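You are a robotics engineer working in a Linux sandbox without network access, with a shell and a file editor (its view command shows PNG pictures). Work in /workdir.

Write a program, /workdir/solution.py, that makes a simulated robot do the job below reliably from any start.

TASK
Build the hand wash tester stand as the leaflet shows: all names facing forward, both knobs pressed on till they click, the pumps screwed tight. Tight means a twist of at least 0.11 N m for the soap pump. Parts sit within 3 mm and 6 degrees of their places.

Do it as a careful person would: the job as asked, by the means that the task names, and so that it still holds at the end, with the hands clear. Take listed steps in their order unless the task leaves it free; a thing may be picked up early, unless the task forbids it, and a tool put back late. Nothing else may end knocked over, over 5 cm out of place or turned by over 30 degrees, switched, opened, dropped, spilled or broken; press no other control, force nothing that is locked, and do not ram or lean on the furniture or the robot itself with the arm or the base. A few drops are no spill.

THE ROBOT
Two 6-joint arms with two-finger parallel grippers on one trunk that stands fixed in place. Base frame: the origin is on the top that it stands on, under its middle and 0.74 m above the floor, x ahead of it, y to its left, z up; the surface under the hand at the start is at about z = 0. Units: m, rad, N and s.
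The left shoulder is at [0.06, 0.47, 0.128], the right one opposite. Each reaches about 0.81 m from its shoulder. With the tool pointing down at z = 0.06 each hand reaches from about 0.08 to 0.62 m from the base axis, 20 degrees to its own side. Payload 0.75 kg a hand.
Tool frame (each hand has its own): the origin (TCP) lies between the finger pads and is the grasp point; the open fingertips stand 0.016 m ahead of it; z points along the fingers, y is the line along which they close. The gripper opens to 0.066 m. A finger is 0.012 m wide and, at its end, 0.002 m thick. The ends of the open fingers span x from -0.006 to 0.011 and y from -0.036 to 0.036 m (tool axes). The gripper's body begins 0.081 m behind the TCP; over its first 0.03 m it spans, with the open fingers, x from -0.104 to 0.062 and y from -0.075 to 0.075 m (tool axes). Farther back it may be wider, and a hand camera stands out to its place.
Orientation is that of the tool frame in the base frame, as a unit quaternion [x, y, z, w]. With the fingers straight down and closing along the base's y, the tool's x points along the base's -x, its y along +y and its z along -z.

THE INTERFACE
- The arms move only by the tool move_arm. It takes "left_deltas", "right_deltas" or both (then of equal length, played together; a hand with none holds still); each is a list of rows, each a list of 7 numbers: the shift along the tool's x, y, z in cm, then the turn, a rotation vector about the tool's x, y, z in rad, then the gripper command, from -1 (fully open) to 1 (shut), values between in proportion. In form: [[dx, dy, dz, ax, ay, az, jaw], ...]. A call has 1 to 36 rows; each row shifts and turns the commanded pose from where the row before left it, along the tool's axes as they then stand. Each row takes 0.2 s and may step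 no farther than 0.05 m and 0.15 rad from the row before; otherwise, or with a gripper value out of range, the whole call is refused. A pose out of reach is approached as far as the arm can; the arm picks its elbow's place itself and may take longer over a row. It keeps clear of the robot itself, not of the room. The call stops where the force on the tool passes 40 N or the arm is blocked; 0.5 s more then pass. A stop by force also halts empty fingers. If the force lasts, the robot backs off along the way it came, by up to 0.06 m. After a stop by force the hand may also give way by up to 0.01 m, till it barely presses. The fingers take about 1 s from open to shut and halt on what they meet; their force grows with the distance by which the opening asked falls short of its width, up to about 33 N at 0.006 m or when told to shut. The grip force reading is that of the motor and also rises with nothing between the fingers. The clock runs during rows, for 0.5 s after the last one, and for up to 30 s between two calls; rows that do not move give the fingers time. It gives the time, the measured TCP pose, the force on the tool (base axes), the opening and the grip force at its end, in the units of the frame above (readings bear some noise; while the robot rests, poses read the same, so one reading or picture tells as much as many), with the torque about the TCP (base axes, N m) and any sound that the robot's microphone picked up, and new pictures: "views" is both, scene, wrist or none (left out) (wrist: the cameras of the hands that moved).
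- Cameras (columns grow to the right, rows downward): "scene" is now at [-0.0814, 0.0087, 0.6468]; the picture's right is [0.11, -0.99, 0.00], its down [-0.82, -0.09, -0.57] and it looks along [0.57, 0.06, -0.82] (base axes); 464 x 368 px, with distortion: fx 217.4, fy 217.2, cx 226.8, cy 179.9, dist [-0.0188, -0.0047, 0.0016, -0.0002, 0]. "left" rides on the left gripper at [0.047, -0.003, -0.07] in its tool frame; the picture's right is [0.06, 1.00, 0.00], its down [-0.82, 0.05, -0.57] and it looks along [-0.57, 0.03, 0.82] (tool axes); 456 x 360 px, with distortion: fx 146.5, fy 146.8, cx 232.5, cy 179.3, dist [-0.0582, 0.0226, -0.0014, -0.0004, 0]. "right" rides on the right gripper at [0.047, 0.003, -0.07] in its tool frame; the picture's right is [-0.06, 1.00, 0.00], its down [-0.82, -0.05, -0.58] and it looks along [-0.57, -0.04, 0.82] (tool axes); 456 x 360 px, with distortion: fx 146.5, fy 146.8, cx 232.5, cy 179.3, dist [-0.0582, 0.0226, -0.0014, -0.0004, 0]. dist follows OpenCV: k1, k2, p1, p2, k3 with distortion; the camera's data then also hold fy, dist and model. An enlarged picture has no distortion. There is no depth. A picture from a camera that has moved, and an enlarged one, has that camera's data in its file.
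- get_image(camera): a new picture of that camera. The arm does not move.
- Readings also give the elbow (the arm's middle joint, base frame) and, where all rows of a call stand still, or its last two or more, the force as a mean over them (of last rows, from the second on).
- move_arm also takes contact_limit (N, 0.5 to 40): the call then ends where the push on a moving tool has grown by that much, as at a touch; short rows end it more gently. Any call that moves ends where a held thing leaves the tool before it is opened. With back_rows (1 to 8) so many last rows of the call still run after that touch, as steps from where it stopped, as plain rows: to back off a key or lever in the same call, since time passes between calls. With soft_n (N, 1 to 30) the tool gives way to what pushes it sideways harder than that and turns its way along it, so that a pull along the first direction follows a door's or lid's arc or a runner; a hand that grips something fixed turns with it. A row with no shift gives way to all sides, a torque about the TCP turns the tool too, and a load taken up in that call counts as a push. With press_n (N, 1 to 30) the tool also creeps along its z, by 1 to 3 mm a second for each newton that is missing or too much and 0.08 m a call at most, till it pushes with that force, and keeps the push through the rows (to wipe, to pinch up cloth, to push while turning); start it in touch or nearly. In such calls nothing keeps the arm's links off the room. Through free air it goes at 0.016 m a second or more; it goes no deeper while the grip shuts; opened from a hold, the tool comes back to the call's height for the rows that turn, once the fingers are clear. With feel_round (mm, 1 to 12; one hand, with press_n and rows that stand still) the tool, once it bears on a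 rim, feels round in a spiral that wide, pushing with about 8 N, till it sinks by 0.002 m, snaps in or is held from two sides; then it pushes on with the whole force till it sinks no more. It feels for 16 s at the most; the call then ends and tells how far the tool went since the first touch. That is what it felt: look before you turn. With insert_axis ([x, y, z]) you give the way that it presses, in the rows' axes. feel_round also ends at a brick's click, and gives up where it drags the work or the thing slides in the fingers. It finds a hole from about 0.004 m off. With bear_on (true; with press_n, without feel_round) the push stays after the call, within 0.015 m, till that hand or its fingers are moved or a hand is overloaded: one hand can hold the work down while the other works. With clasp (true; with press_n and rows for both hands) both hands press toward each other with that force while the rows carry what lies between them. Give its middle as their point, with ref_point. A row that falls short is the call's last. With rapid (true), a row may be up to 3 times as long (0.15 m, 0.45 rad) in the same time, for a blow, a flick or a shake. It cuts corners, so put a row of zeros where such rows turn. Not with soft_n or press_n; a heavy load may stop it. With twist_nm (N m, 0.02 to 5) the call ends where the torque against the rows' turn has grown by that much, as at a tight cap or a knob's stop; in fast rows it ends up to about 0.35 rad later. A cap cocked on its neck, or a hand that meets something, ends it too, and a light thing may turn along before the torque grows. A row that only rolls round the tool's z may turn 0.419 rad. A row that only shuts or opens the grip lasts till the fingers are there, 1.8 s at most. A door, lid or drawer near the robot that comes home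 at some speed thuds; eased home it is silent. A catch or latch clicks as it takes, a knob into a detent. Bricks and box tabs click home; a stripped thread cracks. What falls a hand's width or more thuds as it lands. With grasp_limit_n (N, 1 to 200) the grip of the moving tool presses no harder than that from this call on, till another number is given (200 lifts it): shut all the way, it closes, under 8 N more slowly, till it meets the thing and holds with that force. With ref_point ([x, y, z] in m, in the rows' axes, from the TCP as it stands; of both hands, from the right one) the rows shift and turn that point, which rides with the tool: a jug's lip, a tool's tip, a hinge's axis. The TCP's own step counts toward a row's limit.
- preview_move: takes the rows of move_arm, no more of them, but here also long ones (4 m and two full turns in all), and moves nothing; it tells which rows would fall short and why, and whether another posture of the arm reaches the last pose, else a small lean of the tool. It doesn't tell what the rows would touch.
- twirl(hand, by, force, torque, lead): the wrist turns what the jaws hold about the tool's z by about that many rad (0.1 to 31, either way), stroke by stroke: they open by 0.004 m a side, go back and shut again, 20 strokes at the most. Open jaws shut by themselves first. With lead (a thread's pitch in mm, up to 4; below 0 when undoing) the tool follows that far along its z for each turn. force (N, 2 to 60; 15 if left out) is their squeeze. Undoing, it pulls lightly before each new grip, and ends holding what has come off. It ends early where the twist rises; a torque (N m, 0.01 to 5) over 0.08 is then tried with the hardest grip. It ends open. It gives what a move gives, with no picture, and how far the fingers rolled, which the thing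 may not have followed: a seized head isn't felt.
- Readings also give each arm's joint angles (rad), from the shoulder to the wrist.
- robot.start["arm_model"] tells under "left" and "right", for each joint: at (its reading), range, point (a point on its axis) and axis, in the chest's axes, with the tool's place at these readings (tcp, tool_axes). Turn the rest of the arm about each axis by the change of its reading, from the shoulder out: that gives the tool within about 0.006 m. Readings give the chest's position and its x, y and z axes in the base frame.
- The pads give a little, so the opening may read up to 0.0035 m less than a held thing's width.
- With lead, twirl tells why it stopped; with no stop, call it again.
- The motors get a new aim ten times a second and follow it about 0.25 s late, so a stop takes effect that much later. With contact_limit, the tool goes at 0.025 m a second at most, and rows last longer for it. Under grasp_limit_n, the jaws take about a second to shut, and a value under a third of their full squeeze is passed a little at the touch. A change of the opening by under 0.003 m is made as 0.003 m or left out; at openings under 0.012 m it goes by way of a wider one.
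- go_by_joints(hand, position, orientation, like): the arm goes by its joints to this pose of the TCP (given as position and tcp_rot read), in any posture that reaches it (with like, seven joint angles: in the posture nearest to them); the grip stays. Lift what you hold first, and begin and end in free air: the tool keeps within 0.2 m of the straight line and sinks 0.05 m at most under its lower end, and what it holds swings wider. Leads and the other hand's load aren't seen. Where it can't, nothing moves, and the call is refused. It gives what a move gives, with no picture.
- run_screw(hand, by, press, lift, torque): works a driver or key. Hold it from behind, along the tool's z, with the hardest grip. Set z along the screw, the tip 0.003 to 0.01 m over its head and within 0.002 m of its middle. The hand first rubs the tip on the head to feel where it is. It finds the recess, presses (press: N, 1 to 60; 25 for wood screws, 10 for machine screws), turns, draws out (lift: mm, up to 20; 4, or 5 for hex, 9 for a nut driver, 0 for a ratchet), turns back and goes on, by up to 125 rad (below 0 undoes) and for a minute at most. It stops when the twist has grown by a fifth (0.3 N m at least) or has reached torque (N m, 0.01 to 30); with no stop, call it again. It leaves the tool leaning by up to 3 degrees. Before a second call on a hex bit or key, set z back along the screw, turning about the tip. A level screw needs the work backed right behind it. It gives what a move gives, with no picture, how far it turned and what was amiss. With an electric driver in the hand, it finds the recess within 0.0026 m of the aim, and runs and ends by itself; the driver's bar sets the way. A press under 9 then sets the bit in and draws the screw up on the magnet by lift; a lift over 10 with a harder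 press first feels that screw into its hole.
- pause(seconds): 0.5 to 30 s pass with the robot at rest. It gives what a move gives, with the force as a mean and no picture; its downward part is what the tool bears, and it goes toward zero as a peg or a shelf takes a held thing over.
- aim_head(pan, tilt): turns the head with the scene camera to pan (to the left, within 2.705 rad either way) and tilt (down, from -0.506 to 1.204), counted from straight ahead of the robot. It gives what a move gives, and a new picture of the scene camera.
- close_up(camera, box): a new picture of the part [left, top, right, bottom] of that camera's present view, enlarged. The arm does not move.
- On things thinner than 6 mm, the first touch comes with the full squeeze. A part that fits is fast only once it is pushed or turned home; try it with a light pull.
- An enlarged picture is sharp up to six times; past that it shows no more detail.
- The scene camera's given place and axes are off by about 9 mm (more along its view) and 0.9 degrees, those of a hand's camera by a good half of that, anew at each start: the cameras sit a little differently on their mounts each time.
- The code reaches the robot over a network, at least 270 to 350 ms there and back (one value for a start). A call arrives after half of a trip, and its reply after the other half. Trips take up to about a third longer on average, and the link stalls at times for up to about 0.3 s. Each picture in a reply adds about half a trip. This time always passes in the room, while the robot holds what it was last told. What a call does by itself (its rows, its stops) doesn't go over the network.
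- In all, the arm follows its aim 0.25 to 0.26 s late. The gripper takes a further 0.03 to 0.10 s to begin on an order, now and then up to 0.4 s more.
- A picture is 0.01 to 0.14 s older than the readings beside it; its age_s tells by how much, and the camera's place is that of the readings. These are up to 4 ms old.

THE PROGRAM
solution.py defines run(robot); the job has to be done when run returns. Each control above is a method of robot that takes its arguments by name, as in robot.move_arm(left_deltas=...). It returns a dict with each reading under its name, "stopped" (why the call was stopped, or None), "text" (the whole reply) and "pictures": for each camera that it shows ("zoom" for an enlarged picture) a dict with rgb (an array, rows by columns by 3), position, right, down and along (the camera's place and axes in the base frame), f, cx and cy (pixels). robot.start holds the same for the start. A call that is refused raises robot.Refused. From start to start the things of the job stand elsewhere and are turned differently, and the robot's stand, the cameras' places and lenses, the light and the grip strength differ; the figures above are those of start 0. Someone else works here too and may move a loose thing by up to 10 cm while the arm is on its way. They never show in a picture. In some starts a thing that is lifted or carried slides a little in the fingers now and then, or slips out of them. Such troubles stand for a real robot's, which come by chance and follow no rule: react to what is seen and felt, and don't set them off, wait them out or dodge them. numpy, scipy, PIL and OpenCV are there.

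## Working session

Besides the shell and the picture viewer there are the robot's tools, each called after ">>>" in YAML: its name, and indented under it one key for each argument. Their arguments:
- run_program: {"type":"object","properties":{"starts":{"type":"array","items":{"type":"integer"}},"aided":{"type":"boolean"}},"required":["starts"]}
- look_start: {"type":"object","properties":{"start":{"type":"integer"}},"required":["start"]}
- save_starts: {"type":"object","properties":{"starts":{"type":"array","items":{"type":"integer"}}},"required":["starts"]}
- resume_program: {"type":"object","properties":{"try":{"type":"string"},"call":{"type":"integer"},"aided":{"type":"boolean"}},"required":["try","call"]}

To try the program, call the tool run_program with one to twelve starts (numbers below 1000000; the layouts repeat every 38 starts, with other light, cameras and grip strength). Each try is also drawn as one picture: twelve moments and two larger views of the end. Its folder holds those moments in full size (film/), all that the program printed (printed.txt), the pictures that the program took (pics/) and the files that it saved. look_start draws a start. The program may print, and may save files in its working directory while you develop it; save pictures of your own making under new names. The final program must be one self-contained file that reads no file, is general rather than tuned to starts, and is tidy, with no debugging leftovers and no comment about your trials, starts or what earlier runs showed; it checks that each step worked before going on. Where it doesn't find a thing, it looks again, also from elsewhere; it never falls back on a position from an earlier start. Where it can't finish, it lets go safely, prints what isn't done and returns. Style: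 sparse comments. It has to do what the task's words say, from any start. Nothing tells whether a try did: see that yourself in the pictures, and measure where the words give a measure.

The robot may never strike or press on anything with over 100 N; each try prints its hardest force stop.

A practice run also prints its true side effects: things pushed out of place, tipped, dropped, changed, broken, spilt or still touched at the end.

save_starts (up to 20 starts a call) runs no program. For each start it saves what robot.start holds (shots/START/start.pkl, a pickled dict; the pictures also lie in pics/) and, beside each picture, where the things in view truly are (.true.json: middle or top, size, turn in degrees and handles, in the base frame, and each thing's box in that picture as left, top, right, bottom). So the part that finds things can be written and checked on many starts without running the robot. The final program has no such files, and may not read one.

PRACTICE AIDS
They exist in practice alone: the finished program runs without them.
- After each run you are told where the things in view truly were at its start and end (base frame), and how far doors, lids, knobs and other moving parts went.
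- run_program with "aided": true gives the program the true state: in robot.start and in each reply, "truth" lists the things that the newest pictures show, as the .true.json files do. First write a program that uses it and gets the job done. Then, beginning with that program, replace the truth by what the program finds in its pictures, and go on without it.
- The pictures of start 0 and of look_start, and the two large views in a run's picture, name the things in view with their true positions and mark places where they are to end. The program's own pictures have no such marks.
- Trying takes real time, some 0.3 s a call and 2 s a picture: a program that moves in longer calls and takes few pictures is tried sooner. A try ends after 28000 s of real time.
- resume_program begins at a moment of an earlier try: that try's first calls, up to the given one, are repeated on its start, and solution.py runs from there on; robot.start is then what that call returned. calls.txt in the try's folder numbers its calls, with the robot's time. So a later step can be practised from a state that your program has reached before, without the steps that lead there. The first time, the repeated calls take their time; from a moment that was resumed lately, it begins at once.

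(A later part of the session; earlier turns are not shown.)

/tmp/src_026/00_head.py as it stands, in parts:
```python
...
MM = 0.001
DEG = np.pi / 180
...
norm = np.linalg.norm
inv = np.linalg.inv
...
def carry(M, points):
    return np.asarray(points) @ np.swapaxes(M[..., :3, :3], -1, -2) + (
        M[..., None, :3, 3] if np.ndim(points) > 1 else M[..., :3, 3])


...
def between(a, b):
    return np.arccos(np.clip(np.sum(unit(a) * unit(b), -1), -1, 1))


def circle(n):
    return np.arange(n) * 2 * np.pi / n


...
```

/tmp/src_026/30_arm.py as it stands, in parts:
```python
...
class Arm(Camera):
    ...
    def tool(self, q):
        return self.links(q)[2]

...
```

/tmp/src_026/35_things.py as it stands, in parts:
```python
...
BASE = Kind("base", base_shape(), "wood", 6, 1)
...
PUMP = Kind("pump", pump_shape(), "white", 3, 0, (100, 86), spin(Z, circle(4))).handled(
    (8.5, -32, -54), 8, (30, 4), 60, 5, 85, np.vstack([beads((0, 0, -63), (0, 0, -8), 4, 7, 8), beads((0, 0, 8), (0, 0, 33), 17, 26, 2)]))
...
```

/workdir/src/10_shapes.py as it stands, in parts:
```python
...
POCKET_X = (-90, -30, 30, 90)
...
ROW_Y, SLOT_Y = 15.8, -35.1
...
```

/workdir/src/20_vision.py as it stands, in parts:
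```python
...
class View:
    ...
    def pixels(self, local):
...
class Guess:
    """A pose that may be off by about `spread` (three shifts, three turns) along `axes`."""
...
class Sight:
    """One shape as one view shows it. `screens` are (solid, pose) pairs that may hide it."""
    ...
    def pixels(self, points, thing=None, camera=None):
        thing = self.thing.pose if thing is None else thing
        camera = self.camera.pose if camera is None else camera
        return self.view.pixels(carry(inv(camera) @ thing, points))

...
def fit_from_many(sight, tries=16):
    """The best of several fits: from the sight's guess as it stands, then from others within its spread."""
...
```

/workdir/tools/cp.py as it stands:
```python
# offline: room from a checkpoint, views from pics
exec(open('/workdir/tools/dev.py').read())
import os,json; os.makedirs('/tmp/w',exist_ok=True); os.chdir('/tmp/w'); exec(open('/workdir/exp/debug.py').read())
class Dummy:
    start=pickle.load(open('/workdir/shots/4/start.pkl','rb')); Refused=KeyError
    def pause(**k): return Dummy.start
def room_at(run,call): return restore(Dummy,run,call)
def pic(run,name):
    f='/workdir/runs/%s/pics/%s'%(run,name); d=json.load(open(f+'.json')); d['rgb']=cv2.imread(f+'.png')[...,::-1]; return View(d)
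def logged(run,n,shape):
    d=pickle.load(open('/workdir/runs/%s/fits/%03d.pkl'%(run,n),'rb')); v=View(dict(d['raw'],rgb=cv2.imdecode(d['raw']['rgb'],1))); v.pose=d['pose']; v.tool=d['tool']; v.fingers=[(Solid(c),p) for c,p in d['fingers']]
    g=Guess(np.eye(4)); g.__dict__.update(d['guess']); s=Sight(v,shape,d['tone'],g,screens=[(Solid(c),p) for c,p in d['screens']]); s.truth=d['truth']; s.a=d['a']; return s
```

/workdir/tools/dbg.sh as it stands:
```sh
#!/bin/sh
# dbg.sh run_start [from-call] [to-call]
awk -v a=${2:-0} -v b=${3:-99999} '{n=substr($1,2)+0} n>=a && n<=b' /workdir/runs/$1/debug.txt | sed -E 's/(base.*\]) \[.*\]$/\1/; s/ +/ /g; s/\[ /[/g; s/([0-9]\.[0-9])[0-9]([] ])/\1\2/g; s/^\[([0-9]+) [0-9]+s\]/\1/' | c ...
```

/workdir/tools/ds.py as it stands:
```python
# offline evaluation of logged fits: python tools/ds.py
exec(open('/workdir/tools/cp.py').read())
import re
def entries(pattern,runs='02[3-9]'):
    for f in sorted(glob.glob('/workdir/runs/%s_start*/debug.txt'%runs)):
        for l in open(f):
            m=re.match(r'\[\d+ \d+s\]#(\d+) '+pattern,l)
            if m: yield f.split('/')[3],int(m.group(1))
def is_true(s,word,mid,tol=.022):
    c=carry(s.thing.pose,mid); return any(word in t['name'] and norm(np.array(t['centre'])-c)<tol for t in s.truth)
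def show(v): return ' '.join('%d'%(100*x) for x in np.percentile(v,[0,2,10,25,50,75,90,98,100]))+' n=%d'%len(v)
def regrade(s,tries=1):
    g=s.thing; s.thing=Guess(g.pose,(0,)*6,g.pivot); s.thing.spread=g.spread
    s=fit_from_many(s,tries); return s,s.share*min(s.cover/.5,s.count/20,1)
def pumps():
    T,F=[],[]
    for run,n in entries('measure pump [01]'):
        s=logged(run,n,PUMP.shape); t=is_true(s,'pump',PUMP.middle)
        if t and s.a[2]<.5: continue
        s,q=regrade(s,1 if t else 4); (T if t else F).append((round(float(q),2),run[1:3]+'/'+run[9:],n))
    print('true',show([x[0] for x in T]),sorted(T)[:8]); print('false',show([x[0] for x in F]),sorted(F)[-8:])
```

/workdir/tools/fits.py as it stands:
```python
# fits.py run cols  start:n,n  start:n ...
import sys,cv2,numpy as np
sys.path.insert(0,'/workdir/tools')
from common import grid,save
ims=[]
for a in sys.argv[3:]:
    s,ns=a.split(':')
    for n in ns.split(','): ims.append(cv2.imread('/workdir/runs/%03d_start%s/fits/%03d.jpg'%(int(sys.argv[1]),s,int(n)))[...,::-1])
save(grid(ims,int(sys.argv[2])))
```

View /workdir/view/a.png

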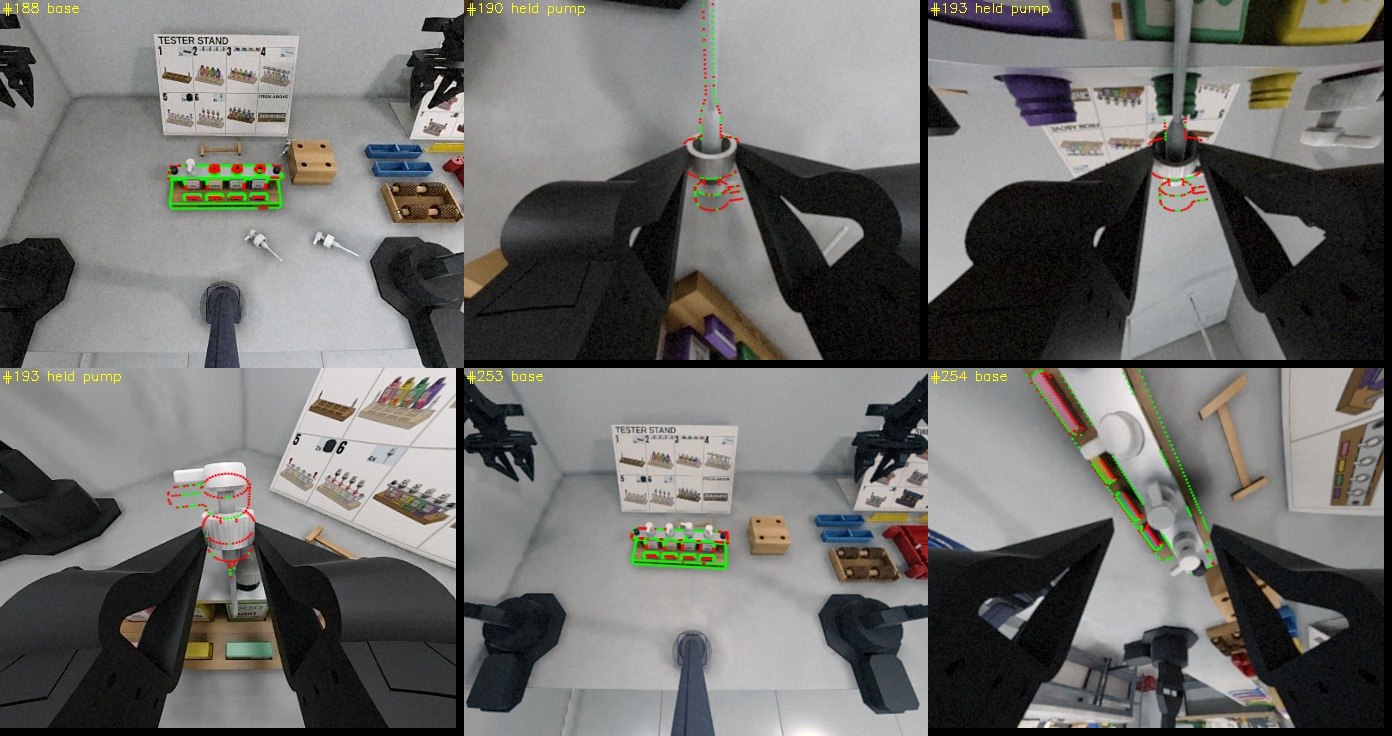

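```bash
cd /workdir; cat > /tmp/h.py <<'E'
exec(open('/workdir/tools/ds.py').read())
ims=[]
def overlay(si,txt):
    im=(np.clip(si.view.rgb/2,0,1)**0.7*255).astype(np.uint8)
    for p,g in zip(si.pixels(si.points),si.good): cv2.circle(im,tuple(int(x) for x in p*16),9,(0,255,0) if g else (255,0,0),-1,cv2.LINE_AA,4)
    im=cv2.resize(im[0:250,130:350],None,fx=1.3,fy=1.3); cv2.putText(im,txt,(2,12),0,.45,(255,255,0)); return im
for run,n in [('026_start0',193),('026_start0',201),('026_start0',208),('026_start2',190),('026_start2',191),('026_start2',193),('026_start7',198),('026_start7',218),('026_start11',159),('026_start11',177)]:
    s=logged(run,n,PUMP.shape); g=s.thing; out=[]
    for sp,tries in (((1,.6,1,.3,.3,.3),1),((4,.6,4,1.5,8,1.5),16),((8,.6,8,1.5,16,1.5),40)):
        t0=time.time()
        r=fit_from_many(Sight(s.view,PUMP.shape,'white',Guess(g.start,sp,g.pivot,s.view.tool[:3,:3]),screens=s.screens),tries)
        print(run,n,round(r.share,2),round(r.score,2),r.thing.u*sp,round(time.time()-t0,1))
    ims.append(overlay(r,'%s %d'%(run[9:],n)))
cv2.imwrite('/workdir/view/a.png',np.vstack([np.hstack(ims[:5]),np.hstack(ims[5:])])[...,::-1])
E
python /tmp/h.py; tools/dbg.sh 026_start2 478 486;  tools/dbg.sh 026_start0 488 503
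```

```text
026_start0 193 0.09 0.11 [ 0.01 -0.06  0.02  0.   -0.01  0.01] 0.0
026_start0 193 0.35 0.34 [ 5.01 -0.22  4.35 -0.38  1.23 -1.31] 0.2
026_start0 193 0.62 0.65 [  5.32  -0.08  -0.7   -0.13 -26.03  -1.25] 0.6
026_start0 201 0.12 0.11 [-1.88 -0.53 -0.48 -0.    0.02 -0.01] 0.0
026_start0 201 0.47 0.37 [-4.48  0.04  1.68  0.39 14.95  0.88] 0.2
026_start0 201 0.56 0.5 [-10.67  -0.44  -1.31  -0.38  15.85  -0.86] 0.6
026_start0 208 0.39 0.32 [-1.8  -0.25 -0.27 -0.01  0.03 -0.05] 0.0
026_start0 208 0.52 0.42 [ 0.69  0.09 -3.66  0.19 12.45  0.45] 0.2
026_start0 208 0.54 0.42 [ 0.94  0.17 -3.88  0.15 13.42  0.38] 0.6
026_start2 190 0.23 0.27 [ 0.29 -0.27  0.23 -0.    0.01  0.01] 0.0
026_start2 190 0.46 0.49 [-0.19 -0.15 -1.41 -0.03 11.46  0.75] 0.3
026_start2 190 0.69 0.65 [-2.16  0.2   7.78  0.   20.92  0.53] 0.6
026_start2 191 0.26 0.27 [ 0.55  0.68  0.01 -0.02  0.01  0.12] 0.0
026_start2 191 0.8 0.72 [-2.63  0.24  8.29 -0.01 20.77  0.3 ] 0.3
026_start2 191 0.82 0.74 [-2.83  0.28  8.71 -0.01 20.88  0.27] 0.7
026_start2 193 0.15 0.15 [-0.02 -0.14  0.1   0.   -0.   -0.01] 0.0
026_start2 193 0.25 0.26 [ 7.09 -0.24  4.63  0.06  5.93 -0.42] 0.3
026_start2 193 0.37 0.42 [-2.15 -0.29  2.6  -0.03 38.74 -0.22] 0.7
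026_start7 198 0.47 0.46 [ 0.5   0.47  0.45 -0.06  0.03  0.17] 0.0
026_start7 198 0.51 0.49 [-0.59  0.21  1.61 -0.26 -1.56  0.69] 0.2
026_start7 198 0.55 0.54 [-4.45  0.6   5.8  -0.51 -8.56  1.11] 0.6
026_start7 218 0.48 0.49 [ 0.18  0.42  0.32  0.   -0.01 -0.01] 0.0
026_start7 218 0.6 0.62 [ 0.75  0.39  1.47  0.06  2.42 -0.03] 0.3
026_start7 218 0.61 0.62 [1.1  0.33 3.04 0.08 3.16 0.12] 0.6
026_start11 159 0.56 0.54 [-0.63 -0.24  0.19  0.05  0.03 -0.13] 0.0
026_start11 159 0.62 0.59 [-2.93  0.08  2.88  0.28 -3.36 -0.78] 0.3
026_start11 159 0.62 0.59 [-0.91  0.02  0.71  0.17  0.57 -0.55] 0.6
026_start11 177 0.56 0.53 [-0.09 -0.36 -0.05 -0.    0.    0.03] 0.0
026_start11 177 0.57 0.55 [-0.47 -0.4   0.41  0.02 -0.68  0.05] 0.3
026_start11 177 0.58 0.56 [-0.7  -0.42  0.75  0.02 -0.97  0.05] 0.6
479#188 base 0.844 421 [0.4 -0.0 -0.5 0.2 -0.0 0.0]
479 CHECKPOINT 479
479 take pump right [0.1 -0.2 0.0] [-0.2 -0.2 -0.9]
481#189 measure pump 0.8 1.0 [0.8 -0.2 -1.1 -1.3 -1.4 -0.0]
483 at grasp [-0.4 0.1 -0.2 0.2 0.1 0.2]
484 gripped pump 29.1 23.9
486#190 held pump 0.324 45 [0.6 -0.4 0.2 0.0 0.0 -0.0]
486 insert 0.0 [0.9 0.2 -0.1]
488 spot pump [(0.33, 0.2), (0.33, 0.22), (0.33, 0.33), (0.33, 0.11), (0.32, 0.34), (0.32, 0.2), (0.32, 0.31), (0.31, 0.28)]
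491 spot pump [(0.4, 0.38), (0.36, 0.32), (0.34, 0.34), (0.33, 0.38), (0.33, 0.39), (0.33, 0.24), (0.32, 0.34), (0.32, 0.26)]
491 CHECKPOINT 491
491 take pump right [0.5 -0.3 0.0] [0.4 0.2 -0.8]
493#189 measure pump 0.907 1.0 [-0.4 -0.2 1.3 -2.1 -2.3 -0.9 ]
495 at grasp [0.3 1.3 1.1 0.3 -0.2 -0.1]
496 gripped pump 28.8 33.5
498#190 held pump 0.7 76 [0.0 -0.0 1.0 0.5 2.0 -1.0]
498 insert 0.0 [0.6 0.7 -0.3]
501#191 held pump 0.847 94 [0.5 0.0 -0.5 0.4 -4.8 1.7 ]
501#192 base 0.617 95 [0.1 -0.4 0.0 0.1 -0.2 0.0]
503#193 held pump 0.175 17 [-0.1 0.0 -0.0 0.0 -0. 0.0]
503#194 base 0.677 84 [-0.3 0.4 0.5 0.0 0.0 -0.3 ]
```

View /workdir/view/a.png

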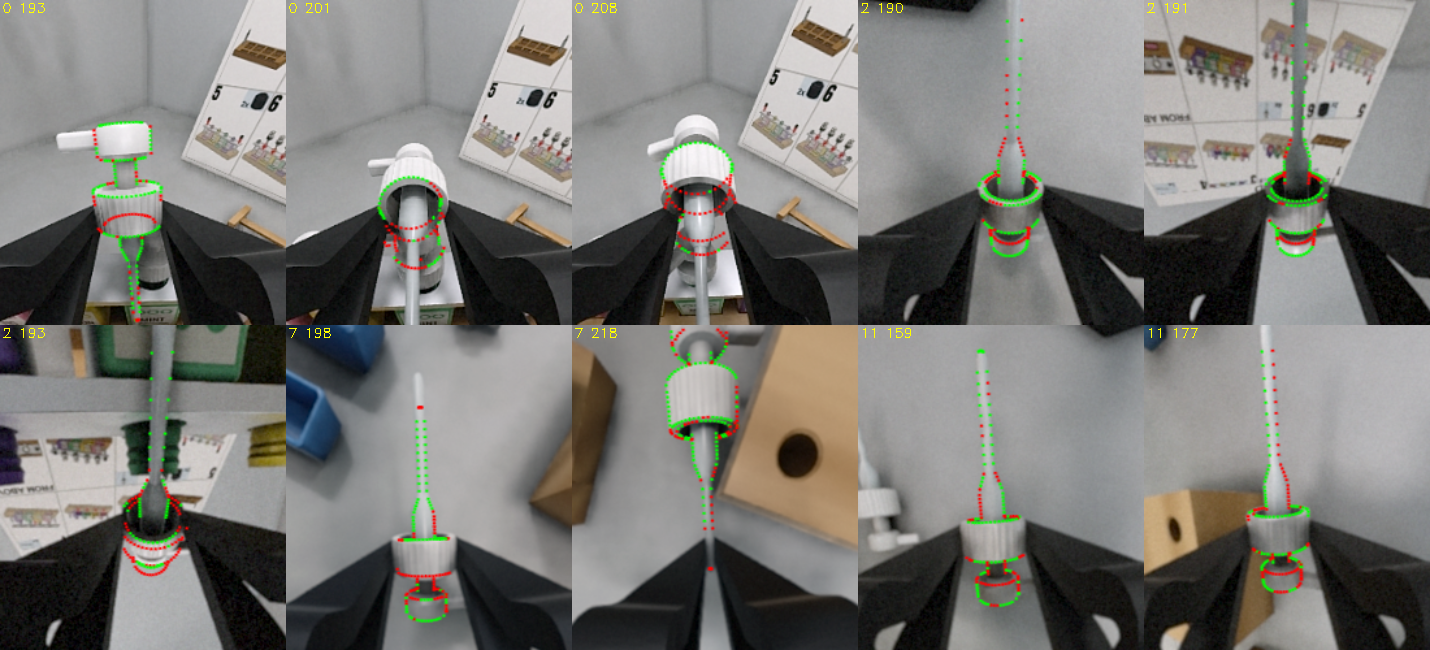

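```bash
cd /workdir
cat > /tmp/h.py <<'E'
exec(open('/workdir/tools/ds.py').read())
first=True
for run,n in entries('held pump','026'):
    s=logged(run,n,PUMP.shape); P=s.thing.pose
    if P[2,2]<.98: continue
    try: b=logged(run,n+1,BASE.shape)
    except Exception: continue
    if b.a[0]!='base': continue
    c=carry(P,PUMP.middle); ps=[t for t in s.truth if 'pump' in t['name'] and 'holder' not in t['name']]
    if not ps: continue
    t=min(ps,key=lambda t:norm(np.array(t['centre'])-c))
    if first: print(t); first=False
    print(run[9:],n,'z%.0f'%(P[2,3]*1000),'share %.2f'%s.a[2],'tilt believed %.1f true'%(between(P[:3,2],Z)/DEG),t.get('tilt'),'base %.2f %d'%b.a[1:3],'camz %.1f'%s.view.tool[2,0],(np.array(t['centre'])-c)*1000//1)
E
python /tmp/h.py
```

```text
{'name': 'soap pump', 'centre': [0.192, 0.085, 0.171], 'size': [0.03, 0.041, 0.107], 'yaw': -139.0, 'tilt': 1, 'foot_top_z': [0.117, 0.225]}
0 151 z182 share 0.81 tilt believed 0.3 true 1 base 0.93 118 camz 0.9 [-12.   7.   1.]
0 153 z112 share 0.86 tilt believed 0.2 true 1 base 0.83 157 camz 0.9 [-12.   7.   0.]
0 169 z181 share 0.75 tilt believed 1.2 true 2 base 0.78 299 camz 0.1 [-14.   2.   3.]
0 171 z113 share 0.70 tilt believed 0.1 true 2 base 0.92 245 camz 0.1 [-13.   2.   2.]
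0 191 z183 share 0.85 tilt believed 6.2 true 6 base 0.62 95 camz 0.9 [-12.   6.   0.]
0 193 z138 share 0.18 tilt believed 3.0 true 24 base 0.68 84 camz 1.0 [-17.   0.   7.]
0 195 z163 share 0.15 tilt believed 2.9 true 30 base 0.65 88 camz 0.9 [-17.   0.   7.]
0 197 z137 share 0.20 tilt believed 3.0 true 64 base 0.66 66 camz 1.0 [-22.  -6.  18.]
0 199 z152 share 0.27 tilt believed 3.9 true 66 base 0.64 98 camz 0.9 [-20.  -4.  19.]
0 201 z136 share 0.31 tilt believed 2.8 true 91 base 0.51 64 camz 1.0 [-22.  -7.  29.]
0 204 z152 share 0.28 tilt believed 4.3 true 81 base 0.56 82 camz 0.9 [-21.  -4.  30.]
0 206 z135 share 0.24 tilt believed 2.6 true 74 base 0.74 74 camz 1.0 [-22.  -8.  28.]
0 208 z153 share 0.24 tilt believed 4.0 true 81 base 0.68 84 camz 0.9 [-21.  -4.  31.]
0 210 z136 share 0.26 tilt believed 2.6 true 75 base 0.53 63 camz 1.0 [-22.  -8.  29.]
0 212 z153 share 0.22 tilt believed 4.0 true 81 base 0.63 74 camz 0.9 [-21.  -5.  31.]
0 214 z137 share 0.31 tilt believed 2.8 true 74 base 0.59 52 camz 1.0 [-23.  -8.  29.]
0 228 z173 share 0.81 tilt believed 1.4 true 1 base 0.77 144 camz 0.9 [-8.  9.  1.]
0 230 z107 share 0.90 tilt believed 1.0 true 1 base 0.81 92 camz 0.9 [-8.  9.  0.]
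0 246 z203 share 0.78 tilt believed 1.9 true 1 base 0.63 120 camz 1.0 [-3.  2.  0.]
0 257 z203 share 0.73 tilt believed 1.2 true 2 base 0.65 89 camz 0.9 [-7. -2.  0.]
11 160 z183 share 0.64 tilt believed 0.7 true 0 base 1.00 7 camz -0.9 [-1. 10.  0.]
11 162 z115 share 0.69 tilt believed 1.8 true 0 base 0.68 112 camz -0.9 [-2.  9.  0.]
11 178 z183 share 0.72 tilt believed 0.6 true 0 base 0.00 0 camz -1.0 [-5.  8.  0.]
11 180 z115 share 0.67 tilt believed 0.5 true 0 base 0.63 100 camz -1.0 [-5.  7.  0.]
11 196 z183 share 0.84 tilt believed 1.0 true 1 base 0.67 97 camz 0.9 [4. 8. 0.]
11 198 z116 share 0.82 tilt believed 0.9 true 1 base 0.77 88 camz 0.9 [4. 7. 1.]
11 220 z180 share 0.89 tilt believed 0.8 true 2 base 0.74 112 camz 0.8 [3. 9. 1.]
11 222 z114 share 0.87 tilt believed 0.8 true 2 base 0.65 80 camz 0.8 [3. 9. 2.]
16 161 z182 share 0.88 tilt believed 2.8 true 1 base 0.82 111 camz 0.7 [-9.  8.  0.]
16 163 z115 share 0.84 tilt believed 0.4 true 1 base 0.82 106 camz 0.7 [-8.  7.  0.]
16 181 z185 share 0.83 tilt believed 1.1 true 2 base 0.86 150 camz 0.9 [-5.  8.  0.]
16 183 z114 share 0.81 tilt believed 1.0 true 2 base 0.83 158 camz 0.9 [-3.  8.  0.]
16 201 z183 share 0.77 tilt believed 0.3 true 1 base 0.85 126 camz 0.9 [-6.  7. -1.]
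16 203 z117 share 0.83 tilt believed 0.5 true 1 base 0.81 122 camz 0.9 [-5.  7.  0.]
2 173 z186 share 0.72 tilt believed 0.1 true 1 base 0.94 223 camz 0.9 [2. 6. 0.]
2 175 z118 share 0.91 tilt believed 0.5 true 1 base 0.71 97 camz 0.9 [1. 6. 1.]
2 191 z182 share 0.29 tilt believed 0.5 true 22 base 0.00 0 camz -1.0 [1. 5. 2.]
2 193 z116 share 0.25 tilt believed 0.2 true 41 base 0.81 140 camz -1.0 [-4.  4.  6.]
2 210 z179 share 0.72 tilt believed 1.5 true 2 base 0.97 140 camz 0.9 [-1.  6.  1.]
2 212 z112 share 0.66 tilt believed 0.8 true 0 base 0.88 121 camz 0.8 [-1.  6.  1.]
2 238 z178 share 0.70 tilt believed 0.8 true 1 base 0.00 0 camz -0.9 [ 0.  5. -1.]
2 240 z111 share 0.70 tilt believed 0.8 true 1 base 0.70 100 camz -0.9 [-1.  5. -1.]
6 164 z185 share 0.76 tilt believed 0.6 true 3 base 0.79 106 camz 0.9 [8. 5. 2.]
6 166 z120 share 0.82 tilt believed 0.7 true 3 base 0.85 122 camz 0.9 [8. 5. 1.]
6 185 z178 share 0.78 tilt believed 1.0 true 1 base 0.89 155 camz 0.9 [3. 7. 1.]
6 187 z111 share 0.87 tilt believed 0.9 true 0 base 0.80 120 camz 0.9 [5. 6. 1.]
6 210 z185 share 0.76 tilt believed 0.6 true 1 base 0.78 134 camz 0.8 [ 0. -2.  1.]
6 212 z116 share 0.81 tilt believed 0.3 true 1 base 0.81 172 camz 0.8 [ 1. -3.  1.]
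7 181 z186 share 0.69 tilt believed 0.4 true 1 base 0.84 172 camz 0.9 [-3.  3. -1.]
7 183 z118 share 0.78 tilt believed 0.9 true 1 base 0.76 91 camz 0.9 [-2.  3.  0.]
7 199 z179 share 0.74 tilt believed 0.5 true 1 base 0.88 43 camz -0.9 [-1.  3. -1.]
7 201 z113 share 0.68 tilt believed 0.5 true 1 base 0.69 172 camz -0.9 [ 0.  3. -1.]
7 228 z179 share 0.59 tilt believed 1.2 true 1 base 0.66 92 camz 0.8 [ 2. -7.  1.]
7 230 z113 share 0.78 tilt believed 1.3 true 1 base 0.79 107 camz 0.8 [ 2. -9.  0.]
7 246 z179 share 0.82 tilt believed 8.7 true 9 base 0.84 161 camz 0.5 [3. 5. 0.]
7 249 z181 share 0.85 tilt believed 0.4 true 1 base 0.84 156 camz 0.6 [2. 4. 1.]
7 251 z116 share 0.85 tilt believed 0.2 true 0 base 0.64 110 camz 0.6 [3. 4. 1.]
```

```bash
cd /workdir; cat > /tmp/h.py <<'E'
exec(open('/workdir/tools/ds.py').read())
for run,n in entries('held pump','026'):
    s=logged(run,n,PUMP.shape); P=s.thing.pose
    if P[2,2]<.98 or P[2,3]<.17: continue
    try: b=logged(run,n+1,BASE.shape)
    except Exception: continue
    if b.a[0]!='base': continue
    B=b.thing.pose; tip=carry(inv(B)@P,-.066*Z)*1000; c=carry(inv(B)@P,0*Z)*1000; x=min(POCKET_X,key=lambda x:abs(x-c[0]))
    tb=[t for t in s.truth if 'bottle' in t['name']]; sp=carry(B,np.array([x,ROW_Y,55])*MM)
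    t=min(tb,key=lambda t:norm(np.array(t['centre'])-sp)) if tb else None
    print(run[9:],n,x,(tip-[x,ROW_Y,102]).round(),(c-[x,ROW_Y,102]).round()[:2],None if t is None else ((np.array(t['centre'])-sp)*1000).round())
E
python /tmp/h.py; python tools/fits.py 026 3 0:191,192,194
```

```text
0 151 -30 [-1. -0. 15.] [-1.  0.] [-7.  3.  0.]
0 169 30 [-2.  1. 13.] [-1.  1.] [-7.  3.  0.]
0 191 30 [-8. -9. 16.] [-4. -2.] [-6.  4.  1.]
0 228 90 [-2. -2.  5.] [-1.  0.] [-5.  5.  0.]
0 246 30 [-2.  6. 35.] [-1.  3.] [-6.  4. -0.]
0 257 30 [ 2. -1. 35.] [ 1. -2.] [-8.  4.  0.]
11 160 -90 [-1. -4. 15.] [-1. -3.] [1. 4. 0.]
11 178 -30 [-1. -2. 15.] [-0. -2.] [0. 4. 0.]
11 196 90 [ 2. -3. 15.] [ 1. -2.] [ 3.  4. -0.]
11 220 30 [-2. -2. 12.] [-2. -1.] [ 2.  4. -0.]
16 161 -90 [ 3. -5. 13.] [ 1. -3.] [-4.  3. -1.]
16 181 -30 [-4. -2. 16.] [-4. -1.] [-4.  3. -1.]
16 201 30 [-1.  2. 14.] [-1.  2.] [-4.  3. -1.]
2 173 -90 [ 1.  2. 17.] [1. 1.] [ 2.  1. -1.]
2 191 30 [ 2. -0. 14.] [2. 0.] [1. 1. 0.]
2 210 -30 [-0. -0. 11.] [-1. -2.] [ 1.  1. -1.]
2 238 90 [ 1. -2. 10.] [ 0. -1.] [1. 1. 0.]
6 164 -90 [-0.  1. 18.] [0. 1.] [ 6. -0.  1.]
6 185 -30 [ 0. -3. 10.] [ 0. -1.] [ 6.  1. -0.]
6 210 30 [ 1.  4. 17.] [1. 3.] [ 6.  1. -1.]
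7 181 -90 [ 2.  1. 17.] [2. 1.] [ 2. -2. -1.]
7 199 -30 [ 1. -2. 11.] [ 1. -2.] [ 1. -1. -0.]
7 228 90 [-3. -3. 11.] [-3. -2.] [ 2. -1.  0.]
7 246 30 [  1. -15.  12.] [ 1. -5.] [ 2. -2. -0.]
7 249 30 [ 1.  0. 12.] [1. 1.] [ 2. -1. -1.]
```

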